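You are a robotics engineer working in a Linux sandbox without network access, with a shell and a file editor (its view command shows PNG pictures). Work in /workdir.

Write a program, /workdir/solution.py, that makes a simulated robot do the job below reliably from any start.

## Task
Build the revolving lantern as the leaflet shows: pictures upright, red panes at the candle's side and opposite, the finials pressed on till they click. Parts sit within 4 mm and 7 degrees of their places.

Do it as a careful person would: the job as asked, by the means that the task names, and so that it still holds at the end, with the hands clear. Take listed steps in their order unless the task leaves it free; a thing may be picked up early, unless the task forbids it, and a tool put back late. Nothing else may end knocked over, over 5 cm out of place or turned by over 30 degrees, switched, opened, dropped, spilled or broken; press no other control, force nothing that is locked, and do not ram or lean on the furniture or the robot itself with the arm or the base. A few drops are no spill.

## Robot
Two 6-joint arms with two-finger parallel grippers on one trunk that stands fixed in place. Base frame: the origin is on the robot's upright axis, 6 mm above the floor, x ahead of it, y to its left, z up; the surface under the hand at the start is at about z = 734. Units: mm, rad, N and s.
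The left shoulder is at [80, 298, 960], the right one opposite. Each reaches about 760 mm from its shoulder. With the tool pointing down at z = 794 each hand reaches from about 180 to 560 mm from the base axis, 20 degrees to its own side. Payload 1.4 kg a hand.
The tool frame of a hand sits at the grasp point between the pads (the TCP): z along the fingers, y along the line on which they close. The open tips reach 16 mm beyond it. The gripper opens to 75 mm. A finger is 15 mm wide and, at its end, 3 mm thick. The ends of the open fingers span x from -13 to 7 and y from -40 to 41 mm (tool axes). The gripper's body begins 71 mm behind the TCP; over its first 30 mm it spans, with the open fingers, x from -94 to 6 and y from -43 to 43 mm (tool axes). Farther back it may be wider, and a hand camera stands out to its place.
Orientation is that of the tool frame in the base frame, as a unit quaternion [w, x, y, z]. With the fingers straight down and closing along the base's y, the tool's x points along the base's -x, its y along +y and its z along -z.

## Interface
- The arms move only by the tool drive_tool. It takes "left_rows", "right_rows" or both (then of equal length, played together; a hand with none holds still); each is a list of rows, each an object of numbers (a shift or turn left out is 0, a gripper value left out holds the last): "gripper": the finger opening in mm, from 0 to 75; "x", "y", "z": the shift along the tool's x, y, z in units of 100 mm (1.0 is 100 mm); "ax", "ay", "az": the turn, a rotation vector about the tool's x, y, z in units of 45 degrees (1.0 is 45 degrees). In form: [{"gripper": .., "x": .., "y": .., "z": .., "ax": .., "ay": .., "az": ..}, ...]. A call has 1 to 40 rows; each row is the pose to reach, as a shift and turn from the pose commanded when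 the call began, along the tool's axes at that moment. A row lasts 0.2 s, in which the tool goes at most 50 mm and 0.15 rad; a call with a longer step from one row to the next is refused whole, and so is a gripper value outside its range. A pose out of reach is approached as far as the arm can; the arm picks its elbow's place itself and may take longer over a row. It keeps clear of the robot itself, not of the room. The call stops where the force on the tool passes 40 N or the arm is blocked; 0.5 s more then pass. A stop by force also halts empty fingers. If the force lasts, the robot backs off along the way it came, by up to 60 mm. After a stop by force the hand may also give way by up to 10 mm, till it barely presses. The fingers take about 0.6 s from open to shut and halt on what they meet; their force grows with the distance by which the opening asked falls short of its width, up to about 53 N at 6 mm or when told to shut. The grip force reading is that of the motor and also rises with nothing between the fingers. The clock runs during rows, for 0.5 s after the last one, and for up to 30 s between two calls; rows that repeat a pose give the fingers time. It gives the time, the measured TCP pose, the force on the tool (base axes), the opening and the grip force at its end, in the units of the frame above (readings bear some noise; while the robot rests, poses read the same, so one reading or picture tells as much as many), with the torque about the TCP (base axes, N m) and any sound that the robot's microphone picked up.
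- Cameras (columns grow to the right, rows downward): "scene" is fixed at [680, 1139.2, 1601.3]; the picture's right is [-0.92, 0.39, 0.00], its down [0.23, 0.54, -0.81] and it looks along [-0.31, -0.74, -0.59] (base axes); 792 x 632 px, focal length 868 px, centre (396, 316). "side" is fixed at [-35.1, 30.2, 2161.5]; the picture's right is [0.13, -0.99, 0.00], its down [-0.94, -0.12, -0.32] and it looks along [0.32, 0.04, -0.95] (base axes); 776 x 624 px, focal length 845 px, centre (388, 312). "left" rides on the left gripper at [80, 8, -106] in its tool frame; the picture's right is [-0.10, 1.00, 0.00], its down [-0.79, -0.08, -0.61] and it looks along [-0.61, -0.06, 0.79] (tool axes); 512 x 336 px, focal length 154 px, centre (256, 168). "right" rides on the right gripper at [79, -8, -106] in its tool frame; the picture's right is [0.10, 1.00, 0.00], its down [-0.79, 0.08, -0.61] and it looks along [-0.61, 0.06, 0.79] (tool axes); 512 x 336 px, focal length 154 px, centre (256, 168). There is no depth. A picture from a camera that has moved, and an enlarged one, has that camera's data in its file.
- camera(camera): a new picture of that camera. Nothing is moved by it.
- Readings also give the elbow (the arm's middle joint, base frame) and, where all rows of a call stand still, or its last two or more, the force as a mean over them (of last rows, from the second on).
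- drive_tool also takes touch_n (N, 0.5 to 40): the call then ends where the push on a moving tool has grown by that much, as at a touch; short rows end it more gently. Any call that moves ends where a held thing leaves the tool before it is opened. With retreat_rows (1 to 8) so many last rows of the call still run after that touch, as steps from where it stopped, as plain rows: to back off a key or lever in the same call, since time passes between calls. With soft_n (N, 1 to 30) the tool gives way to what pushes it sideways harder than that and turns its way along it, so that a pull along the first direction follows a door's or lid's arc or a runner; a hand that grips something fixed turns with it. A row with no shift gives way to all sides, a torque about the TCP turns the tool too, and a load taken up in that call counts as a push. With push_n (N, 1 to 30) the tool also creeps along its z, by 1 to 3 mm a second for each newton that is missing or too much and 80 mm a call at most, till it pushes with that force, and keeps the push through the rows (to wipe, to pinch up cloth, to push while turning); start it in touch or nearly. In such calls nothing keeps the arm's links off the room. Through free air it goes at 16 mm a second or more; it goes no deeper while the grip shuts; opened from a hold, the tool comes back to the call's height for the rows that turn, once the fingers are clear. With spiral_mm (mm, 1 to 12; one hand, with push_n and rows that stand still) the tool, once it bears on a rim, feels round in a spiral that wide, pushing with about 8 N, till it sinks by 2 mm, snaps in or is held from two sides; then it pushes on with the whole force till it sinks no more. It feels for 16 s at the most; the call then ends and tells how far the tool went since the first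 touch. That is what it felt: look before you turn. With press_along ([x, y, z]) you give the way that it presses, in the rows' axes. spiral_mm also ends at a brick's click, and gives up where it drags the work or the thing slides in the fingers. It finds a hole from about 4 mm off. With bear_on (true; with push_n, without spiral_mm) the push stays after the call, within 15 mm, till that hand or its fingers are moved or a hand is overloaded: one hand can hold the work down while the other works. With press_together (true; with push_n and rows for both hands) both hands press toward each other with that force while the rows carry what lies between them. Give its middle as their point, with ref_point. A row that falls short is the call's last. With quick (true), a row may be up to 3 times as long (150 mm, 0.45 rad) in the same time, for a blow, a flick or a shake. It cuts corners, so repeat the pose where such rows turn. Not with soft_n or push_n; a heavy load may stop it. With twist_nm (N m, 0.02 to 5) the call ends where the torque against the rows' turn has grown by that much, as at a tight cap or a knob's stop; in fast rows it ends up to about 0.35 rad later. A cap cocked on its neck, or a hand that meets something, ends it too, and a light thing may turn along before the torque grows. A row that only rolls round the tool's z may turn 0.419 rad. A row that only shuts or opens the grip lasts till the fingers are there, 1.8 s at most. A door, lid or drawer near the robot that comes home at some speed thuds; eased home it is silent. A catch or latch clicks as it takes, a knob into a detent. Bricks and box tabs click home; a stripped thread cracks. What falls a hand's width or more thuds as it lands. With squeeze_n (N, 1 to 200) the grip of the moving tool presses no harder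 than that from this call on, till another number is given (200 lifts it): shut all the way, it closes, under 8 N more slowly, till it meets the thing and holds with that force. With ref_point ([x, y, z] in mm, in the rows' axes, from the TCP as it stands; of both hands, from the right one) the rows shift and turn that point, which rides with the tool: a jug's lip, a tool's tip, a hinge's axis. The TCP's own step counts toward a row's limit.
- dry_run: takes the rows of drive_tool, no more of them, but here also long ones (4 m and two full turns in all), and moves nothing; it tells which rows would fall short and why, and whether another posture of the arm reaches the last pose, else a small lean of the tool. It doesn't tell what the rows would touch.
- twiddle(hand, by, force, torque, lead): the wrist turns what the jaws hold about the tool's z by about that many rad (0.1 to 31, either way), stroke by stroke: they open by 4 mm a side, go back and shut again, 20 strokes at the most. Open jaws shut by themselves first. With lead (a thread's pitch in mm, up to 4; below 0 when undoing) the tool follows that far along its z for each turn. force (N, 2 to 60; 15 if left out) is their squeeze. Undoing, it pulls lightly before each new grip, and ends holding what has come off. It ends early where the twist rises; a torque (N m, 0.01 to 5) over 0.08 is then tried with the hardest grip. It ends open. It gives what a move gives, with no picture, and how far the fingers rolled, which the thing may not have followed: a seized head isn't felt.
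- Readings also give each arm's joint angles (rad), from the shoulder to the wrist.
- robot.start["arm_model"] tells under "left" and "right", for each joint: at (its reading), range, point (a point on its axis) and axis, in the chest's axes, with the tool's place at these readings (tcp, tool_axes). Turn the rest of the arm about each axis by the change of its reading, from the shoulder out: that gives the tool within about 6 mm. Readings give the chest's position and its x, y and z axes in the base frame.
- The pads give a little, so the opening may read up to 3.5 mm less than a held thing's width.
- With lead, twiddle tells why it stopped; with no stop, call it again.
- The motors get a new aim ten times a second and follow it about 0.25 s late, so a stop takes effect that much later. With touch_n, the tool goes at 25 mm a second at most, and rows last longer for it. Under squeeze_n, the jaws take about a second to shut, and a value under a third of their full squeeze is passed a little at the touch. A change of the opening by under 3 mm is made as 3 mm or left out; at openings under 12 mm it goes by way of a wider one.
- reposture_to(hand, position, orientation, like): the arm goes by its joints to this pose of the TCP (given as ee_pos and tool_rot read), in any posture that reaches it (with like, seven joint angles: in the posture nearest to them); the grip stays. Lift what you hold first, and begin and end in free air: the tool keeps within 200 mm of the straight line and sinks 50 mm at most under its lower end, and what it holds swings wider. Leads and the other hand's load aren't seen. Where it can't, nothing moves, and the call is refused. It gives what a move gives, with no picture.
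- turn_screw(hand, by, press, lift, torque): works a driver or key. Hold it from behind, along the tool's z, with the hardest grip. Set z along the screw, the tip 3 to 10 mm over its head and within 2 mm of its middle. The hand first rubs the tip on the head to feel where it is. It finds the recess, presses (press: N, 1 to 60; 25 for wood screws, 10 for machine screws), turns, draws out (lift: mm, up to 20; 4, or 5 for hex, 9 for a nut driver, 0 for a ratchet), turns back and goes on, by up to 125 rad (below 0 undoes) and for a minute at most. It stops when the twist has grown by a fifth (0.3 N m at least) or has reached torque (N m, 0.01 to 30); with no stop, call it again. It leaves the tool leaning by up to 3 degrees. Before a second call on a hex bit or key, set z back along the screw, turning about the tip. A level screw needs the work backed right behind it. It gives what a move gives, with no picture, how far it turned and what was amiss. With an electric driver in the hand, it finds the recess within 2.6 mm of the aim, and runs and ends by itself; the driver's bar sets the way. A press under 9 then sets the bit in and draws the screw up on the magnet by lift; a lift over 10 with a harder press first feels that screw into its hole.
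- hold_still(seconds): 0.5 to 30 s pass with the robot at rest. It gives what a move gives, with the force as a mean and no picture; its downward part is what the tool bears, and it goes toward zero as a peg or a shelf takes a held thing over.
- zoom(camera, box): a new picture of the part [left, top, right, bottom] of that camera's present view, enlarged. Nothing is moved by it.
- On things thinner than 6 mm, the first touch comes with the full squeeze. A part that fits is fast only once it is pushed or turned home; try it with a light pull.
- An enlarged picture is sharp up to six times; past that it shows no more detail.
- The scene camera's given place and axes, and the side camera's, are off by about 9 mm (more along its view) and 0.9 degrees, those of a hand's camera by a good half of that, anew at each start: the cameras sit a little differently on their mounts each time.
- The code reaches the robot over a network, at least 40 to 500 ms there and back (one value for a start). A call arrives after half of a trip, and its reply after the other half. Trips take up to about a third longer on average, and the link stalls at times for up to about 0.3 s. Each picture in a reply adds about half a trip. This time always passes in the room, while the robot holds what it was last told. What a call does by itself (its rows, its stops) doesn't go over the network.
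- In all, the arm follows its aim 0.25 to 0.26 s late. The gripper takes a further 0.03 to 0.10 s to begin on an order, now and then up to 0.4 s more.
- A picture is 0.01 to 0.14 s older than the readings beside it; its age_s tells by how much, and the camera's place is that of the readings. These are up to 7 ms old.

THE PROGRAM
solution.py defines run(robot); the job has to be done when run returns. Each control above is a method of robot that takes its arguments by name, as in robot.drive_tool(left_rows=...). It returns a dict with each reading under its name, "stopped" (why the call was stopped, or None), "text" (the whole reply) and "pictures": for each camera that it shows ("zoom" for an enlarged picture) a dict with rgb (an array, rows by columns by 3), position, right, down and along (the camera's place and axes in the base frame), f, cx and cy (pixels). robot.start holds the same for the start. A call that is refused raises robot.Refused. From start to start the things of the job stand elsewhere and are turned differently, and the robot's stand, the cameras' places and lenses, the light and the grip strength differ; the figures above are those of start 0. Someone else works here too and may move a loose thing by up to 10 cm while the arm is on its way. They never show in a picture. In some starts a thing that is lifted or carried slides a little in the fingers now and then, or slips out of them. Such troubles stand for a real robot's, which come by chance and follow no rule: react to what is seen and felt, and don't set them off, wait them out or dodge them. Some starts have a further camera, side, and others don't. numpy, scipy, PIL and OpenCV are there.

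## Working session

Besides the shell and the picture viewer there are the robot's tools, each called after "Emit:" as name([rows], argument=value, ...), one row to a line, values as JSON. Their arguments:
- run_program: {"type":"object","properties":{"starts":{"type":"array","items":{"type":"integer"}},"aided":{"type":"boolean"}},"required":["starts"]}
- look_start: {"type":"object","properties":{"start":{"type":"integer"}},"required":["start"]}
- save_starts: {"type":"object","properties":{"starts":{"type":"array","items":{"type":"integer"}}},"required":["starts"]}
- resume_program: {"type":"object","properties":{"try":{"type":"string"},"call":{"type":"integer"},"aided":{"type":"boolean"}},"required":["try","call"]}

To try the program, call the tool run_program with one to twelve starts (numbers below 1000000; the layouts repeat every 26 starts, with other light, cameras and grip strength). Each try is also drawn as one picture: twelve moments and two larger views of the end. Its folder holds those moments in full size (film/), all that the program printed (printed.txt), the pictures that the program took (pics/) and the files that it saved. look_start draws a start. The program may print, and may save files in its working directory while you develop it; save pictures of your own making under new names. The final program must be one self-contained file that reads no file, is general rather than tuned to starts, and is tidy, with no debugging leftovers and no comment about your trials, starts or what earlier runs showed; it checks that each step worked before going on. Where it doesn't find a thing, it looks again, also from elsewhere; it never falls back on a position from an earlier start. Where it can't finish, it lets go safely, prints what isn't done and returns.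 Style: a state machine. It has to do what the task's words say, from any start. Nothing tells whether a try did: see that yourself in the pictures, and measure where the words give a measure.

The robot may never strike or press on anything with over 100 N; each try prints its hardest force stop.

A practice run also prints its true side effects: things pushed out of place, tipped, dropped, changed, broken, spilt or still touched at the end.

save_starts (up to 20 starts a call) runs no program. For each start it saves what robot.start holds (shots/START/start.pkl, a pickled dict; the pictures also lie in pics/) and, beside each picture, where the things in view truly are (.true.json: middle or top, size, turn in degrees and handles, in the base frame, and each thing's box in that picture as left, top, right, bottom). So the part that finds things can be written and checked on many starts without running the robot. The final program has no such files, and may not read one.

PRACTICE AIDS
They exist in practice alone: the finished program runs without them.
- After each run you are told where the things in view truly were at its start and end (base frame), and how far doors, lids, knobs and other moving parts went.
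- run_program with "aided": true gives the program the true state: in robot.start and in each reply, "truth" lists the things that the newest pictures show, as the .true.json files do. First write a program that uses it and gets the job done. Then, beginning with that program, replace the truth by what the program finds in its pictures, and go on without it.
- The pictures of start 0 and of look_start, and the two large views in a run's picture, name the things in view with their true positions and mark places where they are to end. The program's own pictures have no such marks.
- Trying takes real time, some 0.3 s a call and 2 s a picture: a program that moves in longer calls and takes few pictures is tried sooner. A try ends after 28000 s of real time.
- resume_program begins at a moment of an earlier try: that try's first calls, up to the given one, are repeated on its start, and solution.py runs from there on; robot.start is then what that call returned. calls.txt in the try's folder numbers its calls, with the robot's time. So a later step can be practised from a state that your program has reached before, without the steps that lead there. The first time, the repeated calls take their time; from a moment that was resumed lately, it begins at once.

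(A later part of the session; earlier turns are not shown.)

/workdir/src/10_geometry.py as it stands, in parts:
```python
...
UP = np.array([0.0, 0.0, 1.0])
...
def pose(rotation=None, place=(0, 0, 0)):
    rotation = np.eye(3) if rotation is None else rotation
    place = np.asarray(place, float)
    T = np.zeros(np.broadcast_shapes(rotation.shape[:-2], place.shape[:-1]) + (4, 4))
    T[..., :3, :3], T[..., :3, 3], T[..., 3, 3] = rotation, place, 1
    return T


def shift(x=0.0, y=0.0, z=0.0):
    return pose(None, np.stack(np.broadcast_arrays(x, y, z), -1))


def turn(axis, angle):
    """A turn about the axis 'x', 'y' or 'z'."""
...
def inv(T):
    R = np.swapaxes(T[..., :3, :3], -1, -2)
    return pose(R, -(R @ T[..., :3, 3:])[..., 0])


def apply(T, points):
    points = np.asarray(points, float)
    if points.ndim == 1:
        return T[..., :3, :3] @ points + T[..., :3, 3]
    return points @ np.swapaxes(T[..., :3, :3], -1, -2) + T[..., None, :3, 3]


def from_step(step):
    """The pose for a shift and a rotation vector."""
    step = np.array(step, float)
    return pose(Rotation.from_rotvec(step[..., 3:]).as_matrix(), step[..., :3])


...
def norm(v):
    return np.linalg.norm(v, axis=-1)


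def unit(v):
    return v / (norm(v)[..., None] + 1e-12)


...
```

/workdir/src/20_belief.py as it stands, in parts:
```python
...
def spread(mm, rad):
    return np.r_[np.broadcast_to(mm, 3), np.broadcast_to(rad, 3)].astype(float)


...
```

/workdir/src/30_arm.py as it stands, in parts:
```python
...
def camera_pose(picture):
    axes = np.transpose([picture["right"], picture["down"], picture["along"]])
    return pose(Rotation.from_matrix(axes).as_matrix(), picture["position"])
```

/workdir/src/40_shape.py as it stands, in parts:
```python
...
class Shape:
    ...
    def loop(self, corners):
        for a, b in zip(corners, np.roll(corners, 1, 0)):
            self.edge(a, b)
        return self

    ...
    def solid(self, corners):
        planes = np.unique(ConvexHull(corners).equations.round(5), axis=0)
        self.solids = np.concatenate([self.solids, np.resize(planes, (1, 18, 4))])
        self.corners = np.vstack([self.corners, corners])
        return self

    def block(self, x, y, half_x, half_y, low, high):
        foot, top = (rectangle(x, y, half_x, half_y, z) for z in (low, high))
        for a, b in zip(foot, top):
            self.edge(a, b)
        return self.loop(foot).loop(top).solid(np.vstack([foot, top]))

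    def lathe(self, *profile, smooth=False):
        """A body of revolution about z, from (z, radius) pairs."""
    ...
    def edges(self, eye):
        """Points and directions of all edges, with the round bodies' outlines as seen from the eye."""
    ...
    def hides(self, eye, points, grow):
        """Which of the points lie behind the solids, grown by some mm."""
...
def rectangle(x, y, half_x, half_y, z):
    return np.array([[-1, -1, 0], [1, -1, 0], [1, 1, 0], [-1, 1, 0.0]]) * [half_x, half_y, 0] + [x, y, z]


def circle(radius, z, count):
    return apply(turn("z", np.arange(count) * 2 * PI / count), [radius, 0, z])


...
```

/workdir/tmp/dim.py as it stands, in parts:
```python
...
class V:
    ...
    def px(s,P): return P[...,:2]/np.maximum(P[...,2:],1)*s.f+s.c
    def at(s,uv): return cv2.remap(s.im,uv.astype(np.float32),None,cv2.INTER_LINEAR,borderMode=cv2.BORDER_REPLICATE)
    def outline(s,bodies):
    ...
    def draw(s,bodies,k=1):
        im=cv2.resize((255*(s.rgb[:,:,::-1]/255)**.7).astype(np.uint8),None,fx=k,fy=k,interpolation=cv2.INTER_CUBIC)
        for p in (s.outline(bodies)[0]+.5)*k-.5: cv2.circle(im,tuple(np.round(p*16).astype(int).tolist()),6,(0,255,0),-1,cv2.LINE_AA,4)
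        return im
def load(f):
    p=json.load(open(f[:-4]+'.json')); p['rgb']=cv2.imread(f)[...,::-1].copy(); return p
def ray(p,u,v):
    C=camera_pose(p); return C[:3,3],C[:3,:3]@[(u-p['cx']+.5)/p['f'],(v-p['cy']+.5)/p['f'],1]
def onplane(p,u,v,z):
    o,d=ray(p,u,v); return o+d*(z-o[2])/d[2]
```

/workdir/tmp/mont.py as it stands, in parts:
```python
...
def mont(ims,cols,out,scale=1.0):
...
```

Emit:
run_program(starts=[5,3], aided=true)

```text
start 5: the program ran to its end; ended at 11 s after 16 calls; force stops 0; side effects: none; picture: runs/010_start5/film.png
truly, at the start (base frame, mm): lantern base middle [386.0, 50.0, 742.0], turned 154.0 degrees; lantern post middle [519.0, -170.0, 820.0], turned -115.0 degrees; lantern post middle [496.0, -220.0, 820.0], turned -115.0 degrees; lantern post middle [473.0, -270.0, 820.0], turned -115.0 degrees; lantern post middle [451.0, -320.0, 820.0], turned -115.0 degrees; lantern pane middle [605.0, 350.0, 801.0], turned -74.0 degrees; lantern pane middle [639.0, 360.0, 801.0], turned -74.0 degrees; lantern pane middle [678.0, 371.0, 801.0], turned -74.0 degrees; lantern pane middle [712.0, 381.0, 801.0], turned -74.0 degrees; battery candle middle [363.0, -151.0, 755.0], turned 23.0 degrees; spindle middle [542.0, -120.0, 808.0], turned -115.0 degrees; vane wheel middle [246.0, -318.0, 765.0], turned 171.0 degrees; top frame middle [444.0, 344.0, 737.0], turned 141.0 degrees; finial middle [419.0, -97.0, 741.0], turned 35.0 degrees; finial middle [270.0, -64.0, 741.0], turned -13.0 degrees; finial middle [318.0, -85.0, 741.0], turned -170.0 degrees
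truly, at the end (base frame, mm): lantern base middle [386.0, 50.0, 742.0], turned 154.0 degrees; lantern post middle [519.0, -170.0, 820.0], turned -115.0 degrees; lantern post middle [496.0, -220.0, 820.0], turned -115.0 degrees; lantern post middle [473.0, -270.0, 820.0], turned -115.0 degrees; lantern post middle [451.0, -320.0, 820.0], turned -115.0 degrees; lantern pane middle [605.0, 350.0, 801.0], turned -74.0 degrees; lantern pane middle [639.0, 360.0, 801.0], turned -74.0 degrees; lantern pane middle [678.0, 371.0, 801.0], turned -74.0 degrees; lantern pane middle [712.0, 381.0, 801.0], turned -74.0 degrees; battery candle middle [363.0, -151.0, 755.0], turned 23.0 degrees; spindle middle [542.0, -120.0, 808.0], turned -115.0 degrees; vane wheel middle [246.0, -318.0, 765.0], turned 171.0 degrees; top frame middle [444.0, 344.0, 737.0], turned 141.0 degrees; finial middle [419.0, -97.0, 741.0], turned 35.0 degrees; finial middle [270.0, -64.0, 741.0], turned -13.0 degrees; finial middle [318.0, -85.0, 741.0], turned -170.0 degrees

start 3: the program ran to its end; ended at 8 s after 16 calls; force stops 0; side effects: none; picture: runs/010_start3/film.png
truly, at the start (base frame, mm): lantern base middle [462.0, 169.0, 745.0], turned -80.0 degrees; lantern post middle [519.0, -121.0, 824.0], turned -94.0 degrees; lantern post middle [515.0, -176.0, 824.0], turned -94.0 degrees; lantern post middle [511.0, -231.0, 824.0], turned -94.0 degrees; lantern post middle [507.0, -286.0, 824.0], turned -94.0 degrees; lantern pane middle [580.0, 408.0, 804.0], turned -118.0 degrees; lantern pane middle [611.0, 390.0, 804.0], turned -118.0 degrees; lantern pane middle [646.0, 372.0, 804.0], turned -118.0 degrees; lantern pane middle [678.0, 355.0, 804.0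], turned -118.0 degrees; battery candle middle [426.0, -249.0, 758.0], turned 135.0 degrees; spindle middle [523.0, -66.0, 812.0], turned -94.0 degrees; vane wheel middle [430.0, 1.0, 768.0], turned -157.0 degrees; top frame middle [424.0, 422.0, 740.0], turned -30.0 degrees; finial middle [273.0, 3.0, 744.0], turned 167.0 degrees; finial middle [261.0, -108.0, 744.0], turned 166.0 degrees; finial middle [313.0, -115.0, 744.0], turned 42.0 degrees
truly, at the end (base frame, mm): lantern base middle [462.0, 169.0, 745.0], turned -80.0 degrees; lantern post middle [519.0, -121.0, 824.0], turned -94.0 degrees; lantern post middle [515.0, -176.0, 824.0], turned -94.0 degrees; lantern post middle [511.0, -231.0, 824.0], turned -94.0 degrees; lantern post middle [507.0, -286.0, 824.0], turned -94.0 degrees; lantern pane middle [580.0, 408.0, 804.0], turned -118.0 degrees; lantern pane middle [611.0, 390.0, 804.0], turned -118.0 degrees; lantern pane middle [646.0, 372.0, 804.0], turned -118.0 degrees; lantern pane middle [678.0, 355.0, 804.0], turned -118.0 degrees; battery candle middle [426.0, -249.0, 758.0], turned 135.0 degrees; spindle middle [523.0, -66.0, 812.0], turned -94.0 degrees; vane wheel middle [430.0, 1.0, 768.0], turned -157.0 degrees; top frame middle [424.0, 422.0, 740.0], turned -30.0 degrees; finial middle [273.0, 3.0, 744.0], turned 167.0 degrees; finial middle [261.0, -108.0, 744.0], turned 166.0 degrees; finial middle [313.0, -115.0, 744.0], turned 42.0 degrees
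```

```bash
cd /workdir && cat >> tmp/dim.py <<'E'
class FS(Shape):
    def along(s,a,b): return np.linspace(a,b,26)[1:-1],np.tile(unit(b-a),(24,1))
    def ring(s,x,y,z,r):
        if r<.3: return s
        p=circle(r,0,64); s.points=np.vstack([s.points,p+[x,y,z]]); s.ways=np.vstack([s.ways,np.cross(UP,p)/r]); return s
def pfit(views,scene,x,sig,reaches=(14,10,7,5,3,2,2)):
    x0=np.array(x,float); x=x0.copy(); Pi=np.diag(1/np.asarray(sig,float)**2)
    def pts(x): return [[apply(T,sh.edges(inv(T)[:3,3])[0]) for sh,T in b] for b in scene(x)]
    for reach in reaches:
        obs=[]
        for v,b in zip(views,scene(x)):
            E=[sh.edges(inv(T)[:3,3]) for sh,T in b]
            C=np.vstack([apply(T,e[0]) for e,(sh,T) in zip(E,b)]); D=np.vstack([e[1]@T[:3,:3].T for e,(sh,T) in zip(E,b)])
            uv=v.px(C); ok=(uv>2).all(1)&(uv<v.size-3).all(1)
            for s2,T2 in b: I=inv(T2); ok[ok]&=~s2.hides(I[:3,3],apply(I,C[ok]),-.15)
            t=unit(v.px(C+.1*D)-uv)[ok]; n=np.c_[-t[:,1],t[:,0]]; uv=uv[ok]
            o=np.arange(-reach-2,reach+3.); g=uv[:,None]+o[None,:,None]*n[:,None]
            w=(v.at(g)+v.at(g+1.5*t[:,None])+v.at(g-1.5*t[:,None]))/3
            m=norm(w[:,2:]-w[:,:-2])/2; a,bb,c=m[:,:-2],m[:,1:-1],m[:,2:]
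            g=w**(1/2.2)*255; g=norm(g[:,3:-1]-g[:,1:-3])/2
            obs.append((ok,uv,n,o[2:-2]+np.clip(.5*(a-c)/np.minimum(a-2*bb+c,-1e-6),-.5,.5),np.where((bb>=a)&(bb>c)&(g>1.5),g,0)))
        off=np.vstack([o[3] for o in obs]); st=np.vstack([o[4] for o in obs])
        f=lambda x:np.concatenate([((v.px(np.vstack(P))[o[0]]-o[1])*o[2]).sum(1) for v,P,o in zip(views,pts(x),obs)])
        J=np.array([f(x+e*1e-4) for e in np.eye(len(x))]).T/1e-4; d=np.zeros(len(x))
        for sg in (reach*.6,reach*.45,reach*.3):
            r=off-(J@d)[:,None]; w=st/(st+10)*np.exp(-.5*(r/sg)**2)
            k=w.argmax(1)[:,None]; w=np.take_along_axis(w,k,1)[:,0]; y=np.take_along_axis(off,k,1)[:,0]
            H=J.T@(J*w[:,None])/sg**2/2; d=np.linalg.solve(H+Pi,J.T@(w*y)/sg**2/2+Pi@(x0-x))
        x=x+d
    return x,np.mean(w>.12),np.sqrt(np.diag(np.linalg.inv(H+Pi)))
def coarse(v,bodies,R=110):
    uv,n=v.outline(bodies); k=np.random.default_rng(0).permutation(len(uv))[:400]; im=cv2.GaussianBlur(v.rgb.astype(np.float32),(0,0),2)
    gx,gy=[np.pad(cv2.Sobel(im,-1,*a)/8,((R,R),(R,R),(0,0))) for a in((1,0),(0,1))]; S=0
    for (u,w),m in zip(uv[k].astype(int),n[k]):
        s=np.s_[w:w+2*R:2,u:u+2*R:2]; g=norm(gx[s]*m[0]+gy[s]*m[1]); S=S+g/(g+4)
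    j,i=np.unravel_index(S.argmax(),S.shape); return np.array([2*i-R,2*j-R])
E
cat > tmp/d1.py <<'E'
exec(open('tmp/dim.py').read())
np.set_printoptions(linewidth=200,suppress=True,precision=2)
def post(top=138):
    s=FS()
    for x,y in itertools.product((-1,1),repeat=2): s.block(x*5.6,y*5.6,3.4,3.4,14,top)
    return s.solid(np.vstack([rectangle(0,0,5,5,z) for z in(0,top)])).lathe((top,3.5),(159.5,3.5),(161,2))
def spindle(d): return FS().lathe((14,9),(d[0],9),(d[1],d[2]),(d[3],d[2]),(d[3],d[5]),(d[4],d[5]),(d[4],d[6]),(d[7],d[6]),(137,d[8]))
def panes(d):
    r=FS().block(0,0,d[0],d[1],0,8); b=[]
    for k in range(4):
        y=(k-1.5)*d[2]
        for s in(-1,1): r.block(0,y+s*d[3],d[4],d[5],8,d[6])
        b.append((FS().block(0,0,d[7],1.5,0,d[8]),shift(0,y+d[13+k],8)@turn('x',d[9+k]/57.3)))
    return [(r,pose())]+b
M={'lantern pane':(panes,[56,76,38,4.5,45,2.5,30,50.5,122,-2,2,-2,2,0,0,0,0],69),
 'lantern post':(lambda d:[(FS().block(d[3],0,d[0],d[1],0,22),pose())]+[(post(d[4]),shift((k-1.5)*d[2],0,8)) for k in range(4)],[132,22,55,-27.5,138],88.5),
 'battery candle':(lambda d:[(FS().lathe((0,d[0]),(d[1],d[0])).lathe((d[1],d[2]),(d[3],d[4]),(46,.4),smooth=True),pose())],[14,30,2,36,3.5],23),
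 'spindle':(lambda d:[(spindle(d),pose())],[27,31,3,100,104,6,3,133,1],68.5),
 'vane wheel':(lambda d:[(FS().lathe((0,d[0]),(d[1],d[0]),(d[1],d[2]),(d[3],d[2])).ring(0,0,d[3],d[4]),pose())],[36.5,44,7,66,3.5],33),
 'lantern base':(lambda d:[(FS().block(0,0,76,76,0,20).ring(0,-30,20,d[0]).ring(0,0,20,d[1]).loop(rectangle(56,56,d[2],d[2],20)).loop(rectangle(-56,-56,d[2],d[2],20)),pose())],[14.5,3.4,5.4],10)}
ims=[]
for name in sys.argv[1:]:
    name=[n for n in M if name in n][0]; fn,d0,zc=M[name]; views=[];T0=[]
    for s in (5,3):
        tr,out=pickle.load(open(f'runs/010_start{s}/log.pkl','rb')); ts=[t for t in tr if t['name']==name]
        W=shift(*(np.mean([t['centre'] for t in ts],0)-[0,0,zc]))@turn('z',np.radians(ts[0]['yaw']))
        for cam,n,p in out:
            if n==name:
                v=V(p); T=inv(v.told)@W; duv=coarse(v,[(sh,T@X) for sh,X in fn(d0)],170)
                T=shift(*(duv*T[2,3]/v.f),0)@T; views.append(v); T0.append(T)
    n=len(d0)
    def scene(x):
        b=fn(x[:n]); return [[(sh,T@from_step(x[n+6*i:n+6*i+6])@X) for sh,X in b] for i,T in enumerate(T0)]
    x,sup,sd=pfit(views,scene,np.r_[d0,np.zeros(6*len(views))],np.r_[np.clip(np.abs(d0)*.15,1,4),np.tile(spread(8,.015),len(views))])
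    print(name,x[:n],sup,sd[:n]); ims+=[v.draw(b) for v,b in zip(views,scene(x))][::2]
mont(ims,4,'tmp/a.png',.62)
E
OMP_NUM_THREADS=1 python3 tmp/d1.py pane post candle spindle wheel base && echo ok
```

```text
lantern pane [ 58.7   71.23  37.54   4.41  45.1    2.11  35.71  50.37 124.65  -0.6    2.04  -1.43   0.78  -0.19   1.04  -0.42  -0.07] 0.5263670290442967 [0.18 0.21 0.11 0.03 0.13 0.03 0.12 0.15 0.38 0.08 0.06 0.06 0.07 0.13 0.09 0.08 0.12]
lantern post [135.66  24.92  55.33 -27.62 138.47] 0.8538274778634676 [0.11 0.05 0.05 0.05 0.03]
battery candle [13.96 29.05  2.04 32.98  3.54] 0.9079089924160346 [0.04 0.08 0.04 0.13 0.03]
spindle [ 26.01  29.88   2.96  95.95  95.98   6.5    3.02 132.63   0.99] 0.856713050018804 [0.09 0.11 0.02 0.06 0.06 0.02 0.02 0.08 0.02]
vane wheel [35.58 40.6   7.4  66.05  3.55] 0.7585724282715185 [0.11 0.17 0.03 0.24 0.02]
lantern base [14.93  3.62  5.57] 0.9705603038936372 [0.02 0.02 0.01]
ok
```

View /workdir/tmp/a.png

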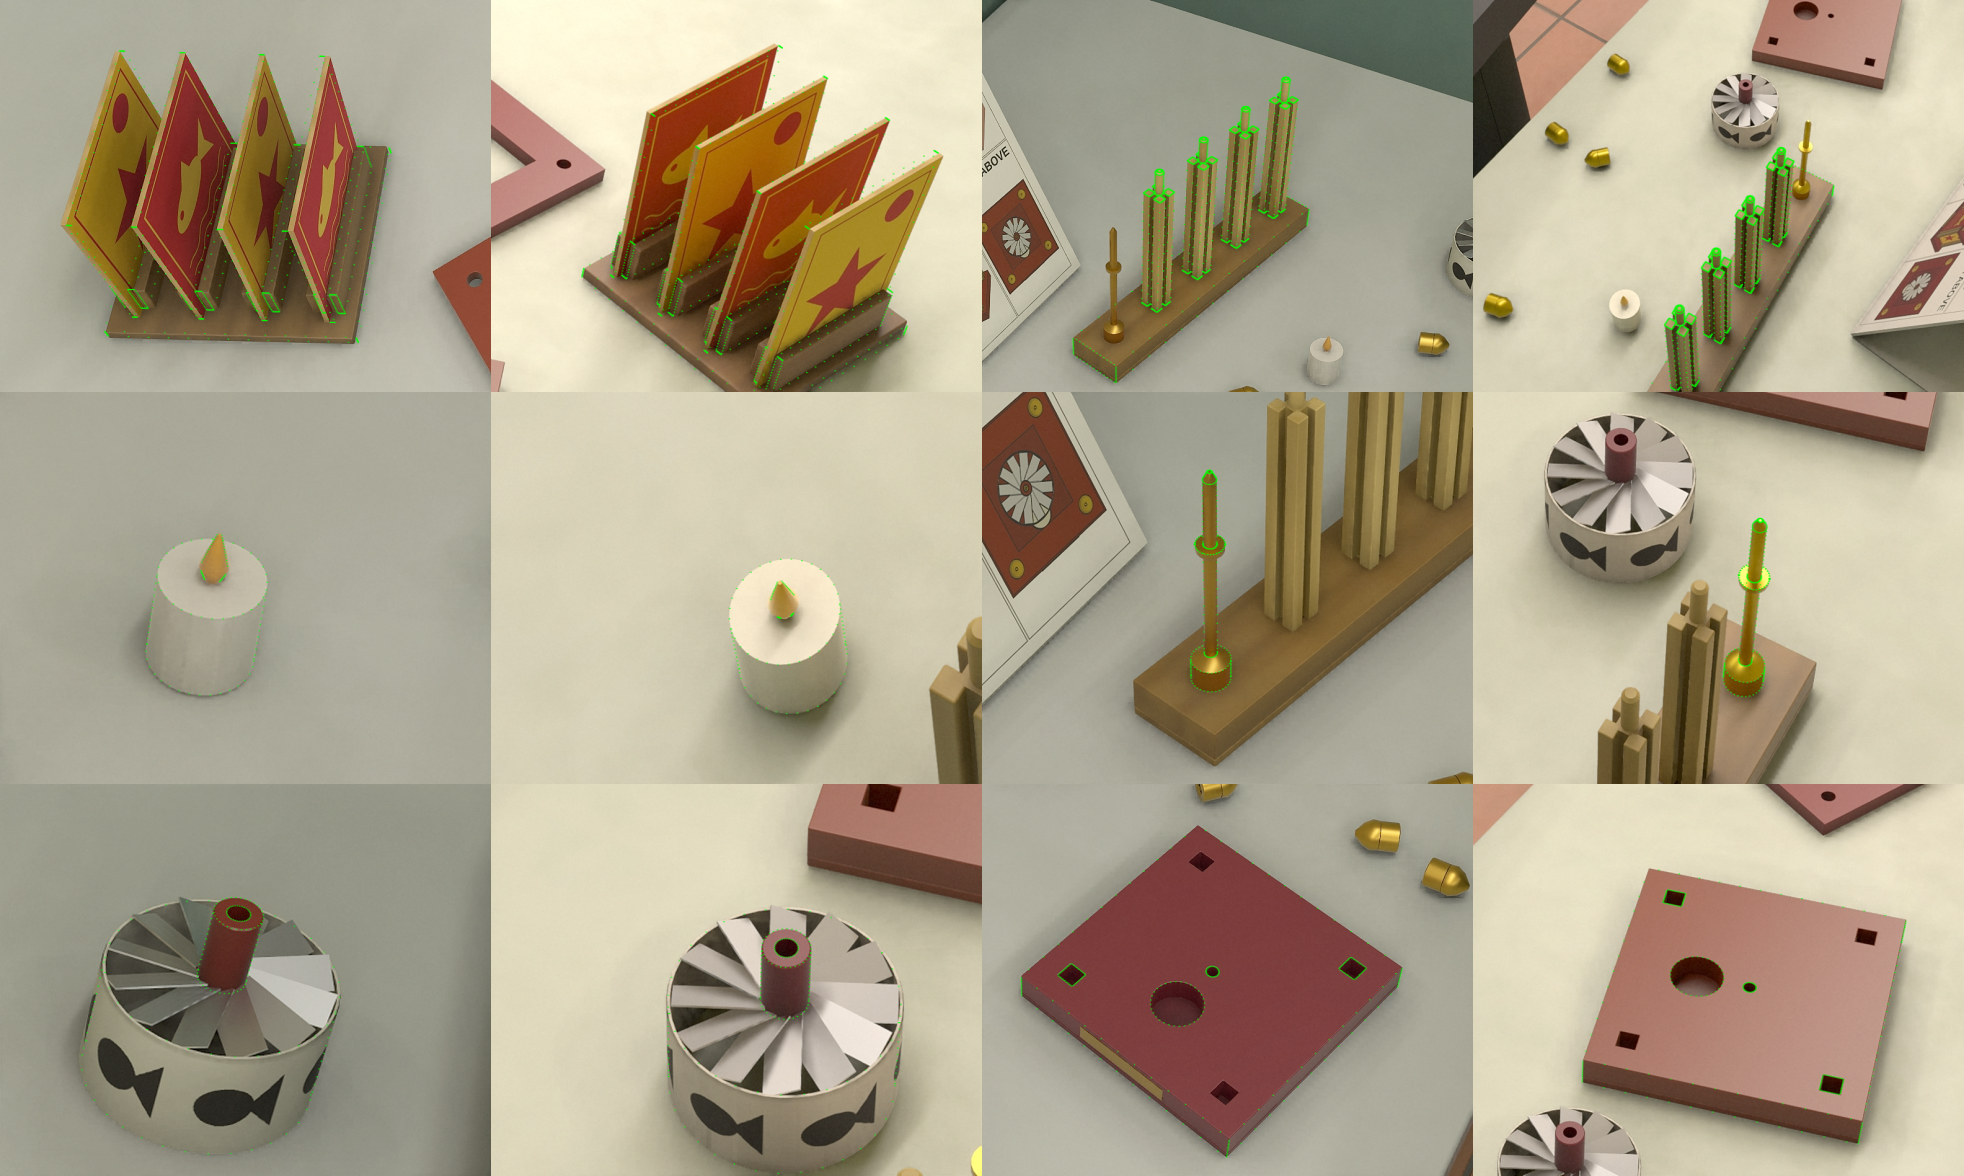

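```bash
cd /workdir && python3 - <<'E'
s=open('tmp/d1.py').read()
s=s.replace("[56,76,38,4.5,45,2.5,30,50.5,122,-2,2,-2,2,0,0,0,0]","[58,77,38,5,44,3,33,50.5,122,-1.5,1.5,-1.5,1.5,0,0,0,0]").replace("[27,31,3,100,104,6,3,133,1]","[26,30,3,93,96,6.5,3,133,1]").replace("[36.5,44,7,66,3.5]","[36,41,7.5,66,3.6]")
s=s.replace("FS().block(0,0,d[7],1.5,0,d[8])","FS().block(0,0,d[7],1.5,0,122)").replace("ims,4,'tmp/a.png',.62","ims,2,'tmp/a.png',.8").replace("[::2]\n","[:4 if 'pane' in name else 0]\n")
open('tmp/d1.py','w').write(s)
E
OMP_NUM_THREADS=1 python3 tmp/d1.py pane spindle wheel && cat > tmp/d2.py <<'E'
exec(open('tmp/dim.py').read())
ims=[]
for s in (5,3):
    tr,out=pickle.load(open(f'runs/010_start{s}/log.pkl','rb'))
    ims+=[p['rgb'][...,::-1] for c,n,p in out if n=='all']
mont(ims,2,'tmp/b.png')
E
python3 tmp/d2.py
```

```text
lantern pane [ 59.4   70.51  35.96   4.5   44.3    3.16  30.96  50.16 122.    -0.42   2.52  -1.2    0.48  -1.76   1.5    1.16   1.79] 0.6535141800246609 [0.06 0.07 0.03 0.03 0.05 0.02 0.06 0.05 4.   0.07 0.05 0.05 0.07 0.11 0.07 0.08 0.11]
spindle [ 26.01  29.85   2.95  92.96  95.98   6.48   3.02 132.62   0.99] 0.8708609271523179 [0.09 0.11 0.02 0.08 0.06 0.02 0.02 0.08 0.02]
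vane wheel [35.36 40.69  7.39 66.08  3.55] 0.7258741258741259 [0.11 0.17 0.03 0.25 0.02]
```

View /workdir/tmp/a.png

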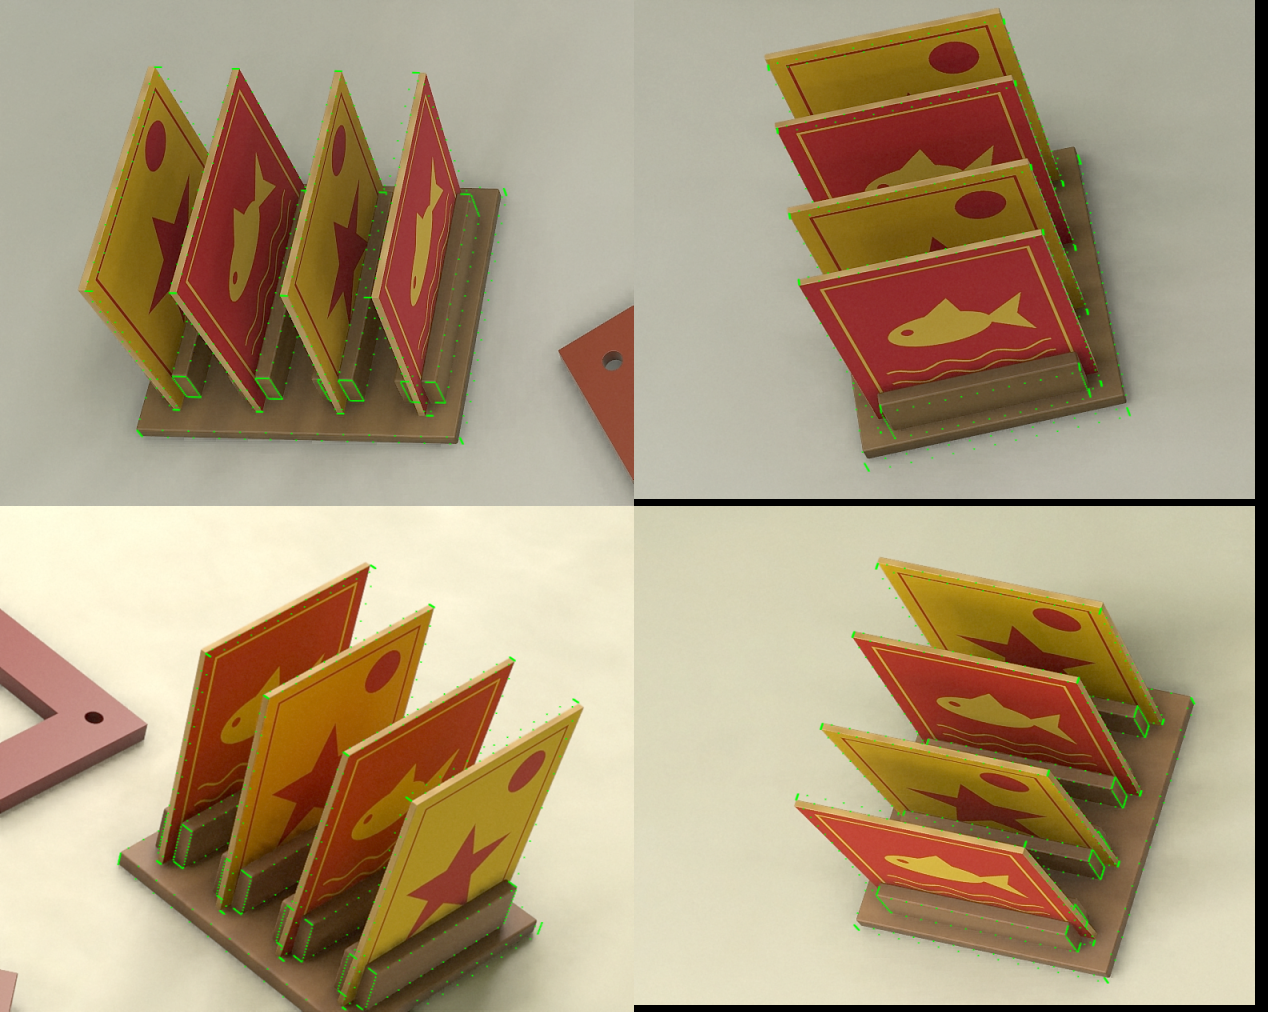

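```bash
cd /workdir && python3 - <<'E'
s=open('tmp/d1.py').read()
s=s.replace("[58,77,38,5,44,3,33,50.5,122,-1.5,1.5,-1.5,1.5,0,0,0,0]","[60,70,36,5,45,3,33,50.5,122,2,2,-2,-2,0.4,0.4,-0.4,-0.4,45.5,55.5,.6]")
s=s.replace("b.append((FS().block(0,0,d[7],1.5,0,122),","p=FS().block(0,0,d[7],1.5,0,122)\n        for f in(-1.5,1.5):\n          for e in(-1,1): p.loop(rectangle(0,61,d[17]+e*d[19],d[18]+e*d[19],f)[:,[0,2,1]])\n        b.append((p,")
s=s.replace("ims,2,'tmp/a.png',.8","ims,4,'tmp/a.png',.6")
open('tmp/d1.py','w').write(s)
E
OMP_NUM_THREADS=1 python3 tmp/d1.py pane
```

```text
lantern pane [ 59.89  69.7   36.     5.58  44.87   3.3   31.26  50.66 122.     1.87   1.87  -1.82  -1.81   0.19   0.23   0.1    0.16  43.84  55.32   0.  ] 0.8789415110671448 [0.04 0.05 0.02 0.02 0.03 0.02 0.05 0.03 4.   0.04 0.03 0.03 0.04 0.05 0.05 0.05 0.06 0.03 0.03 0.01]
```

View /workdir/tmp/b.png

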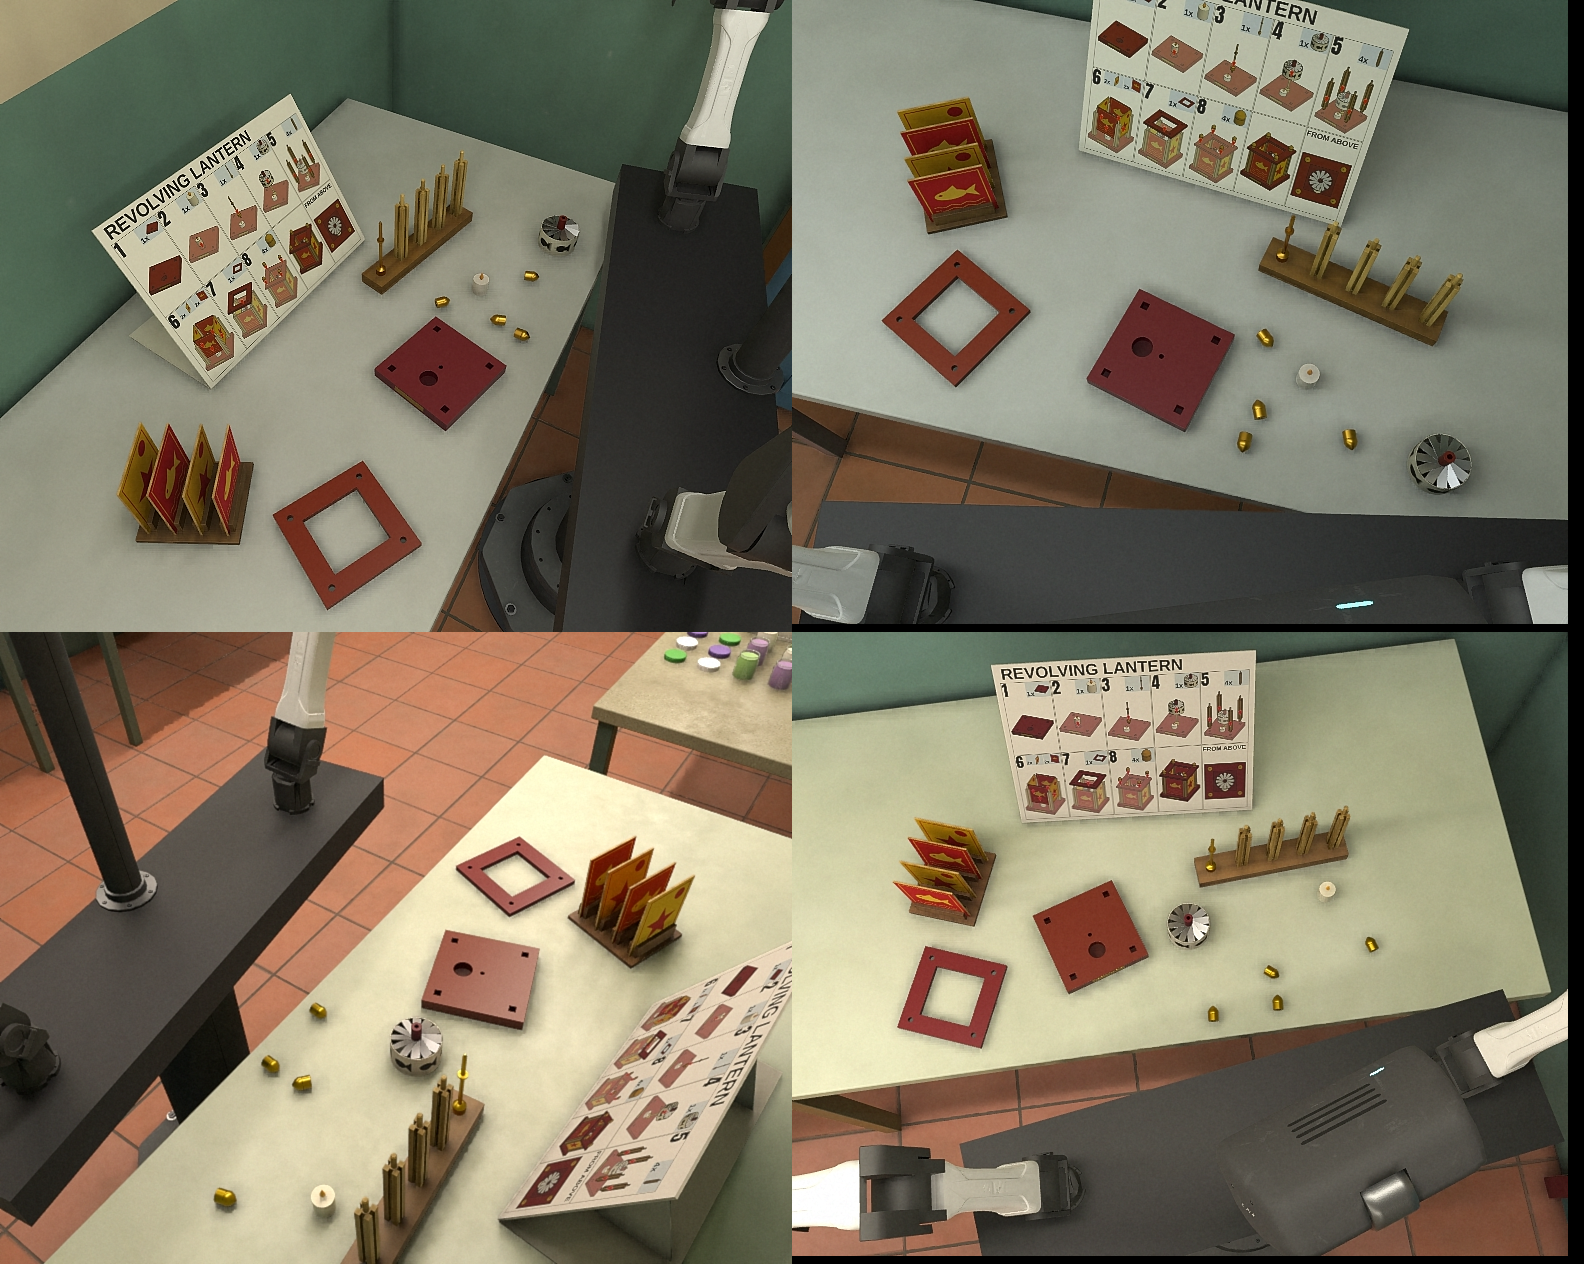

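```bash
cd /workdir && cat > tmp/d3.py <<'E'
exec(open('tmp/dim.py').read())
np.set_printoptions(linewidth=200,suppress=True,precision=1)
def tri(*rays):
    A=sum(np.eye(3)-np.outer(unit(d),unit(d)) for o,d in rays); return np.linalg.solve(A,sum((np.eye(3)-np.outer(unit(d),unit(d)))@o for o,d in rays))
a,b=[p for c,n,p in pickle.load(open('runs/010_start5/log.pkl','rb'))[1] if n=='all']
BL=tri(ray(a,210,387),ray(b,287,152));BR=tri(ray(a,364,228),ray(b,550,222));TR=tri(ray(a,291,95),ray(b,616,30))
print(BL,BR,TR,norm(BL-BR),norm((TR-BR)[:2]),(TR-BR)[2],'back',onplane(a,130,338,732)-onplane(a,210,387,732))
c,d=[p for c,n,p in pickle.load(open('runs/010_start3/log.pkl','rb'))[1] if n=='all']
print('slab',tri(ray(c,384,778-632),ray(d,960-792,1143-632)),[onplane(c,*u,893) for u in((384,146),(345,128),(32,562),(127,258),(97,258))],onplane(d,1504-792,990-632,893))
# finial
pics=pickle.load(open('runs/007_start20/log.pkl','rb'))[:3]
def fin(d): return FS().lathe((0,d[0]),(d[1],d[0])).lathe((d[1],d[2]),(d[3],d[4]),(d[5],d[6]),(26,d[7]),smooth=True).ring(0,0,0,d[8])
d0=[9,12,9.5,16,9,22,5.5,1,3.8]; views=[];T0=[]
items=[(p,C,[t for t in tr if t['name']=='finial' and norm(t['centre']-P)<15]) for tag,p,C,P,tr in pics]
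tr=json.load(open('shots/0/pics/000_scene.true.json'))['things']
for f in('009','015'):
    p=load(f'runs/003_start0/pics/{f}_zoom.png'); items.append((p,camera_pose(p),[t for t in tr if t['name']=='finial'][:1]))
tr,out=pickle.load(open('runs/010_start5/log.pkl','rb')); p=out[6][2]
items.append((p,camera_pose(p),[t for t in tr if t['name']=='finial'][2:]))
for p,C,t in items:
    if not t: continue
    t=t[0]; v=V(p); T=inv(C)@shift(*t['centre'])@turn('z',np.radians(t['yaw']))@turn('y',-np.radians(88))@shift(z=-13)
    T=shift(*(coarse(v,[(fin(d0),T)],150)*T[2,3]/v.f),0)@T; views.append(v);T0.append(T)
n=9; scene=lambda x:[[(fin(x),T@from_step(x[n+6*i:n+6*i+6]))] for i,T in enumerate(T0)]
x,sup,sd=pfit(views,scene,np.r_[d0,np.zeros(6*len(views))],np.r_[np.ones(9),np.tile(spread(4,.02),len(views))],(7,5,3,2,2))
np.set_printoptions(precision=2);print(x[:n],sup); ims=[]
for v,b in zip(views,scene(x)):
    u=v.px(apply(b[0][1],[0,0,13])).astype(int)*2; ims.append(v.draw(b,2)[max(0,u[1]-150):u[1]+150,max(0,u[0]-200):u[0]+200])
st,log=pickle.load(open('runs/005_start20/log.pkl','rb'))
ims=ims[:4]+[cv2.resize((255*(e['z']['pictures']['zoom']['rgb'][...,::-1]/255)**.5).astype('uint8'),(400,262)) for e in log if 'g' in e]
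mont(ims,4,'tmp/a.png')
E
OMP_NUM_THREADS=1 python3 tmp/d3.py
```

```text
[733.7 193.3 746.6] [ 605.1 -197.6  774.2] [ 745.  -243.8 1003.9] 412.42312741491907 147.31588581908056 229.77307191909586 back [177.1 -51.4   0. ]
slab [173.8 423.7 848.5] [array([212.5, 376.7, 893. ]), array([128.6, 396.1, 893. ]), array([ 219. , -423.7,  893. ]), array([  9.7, -27.2, 893. ]), array([-28.2, -45.5, 893. ])] [ 154.6 -435.2  893. ]
[ 9.   12.11  9.03 15.88  9.48 20.87  7.03  1.58  4.97] 0.8746637977407208
```

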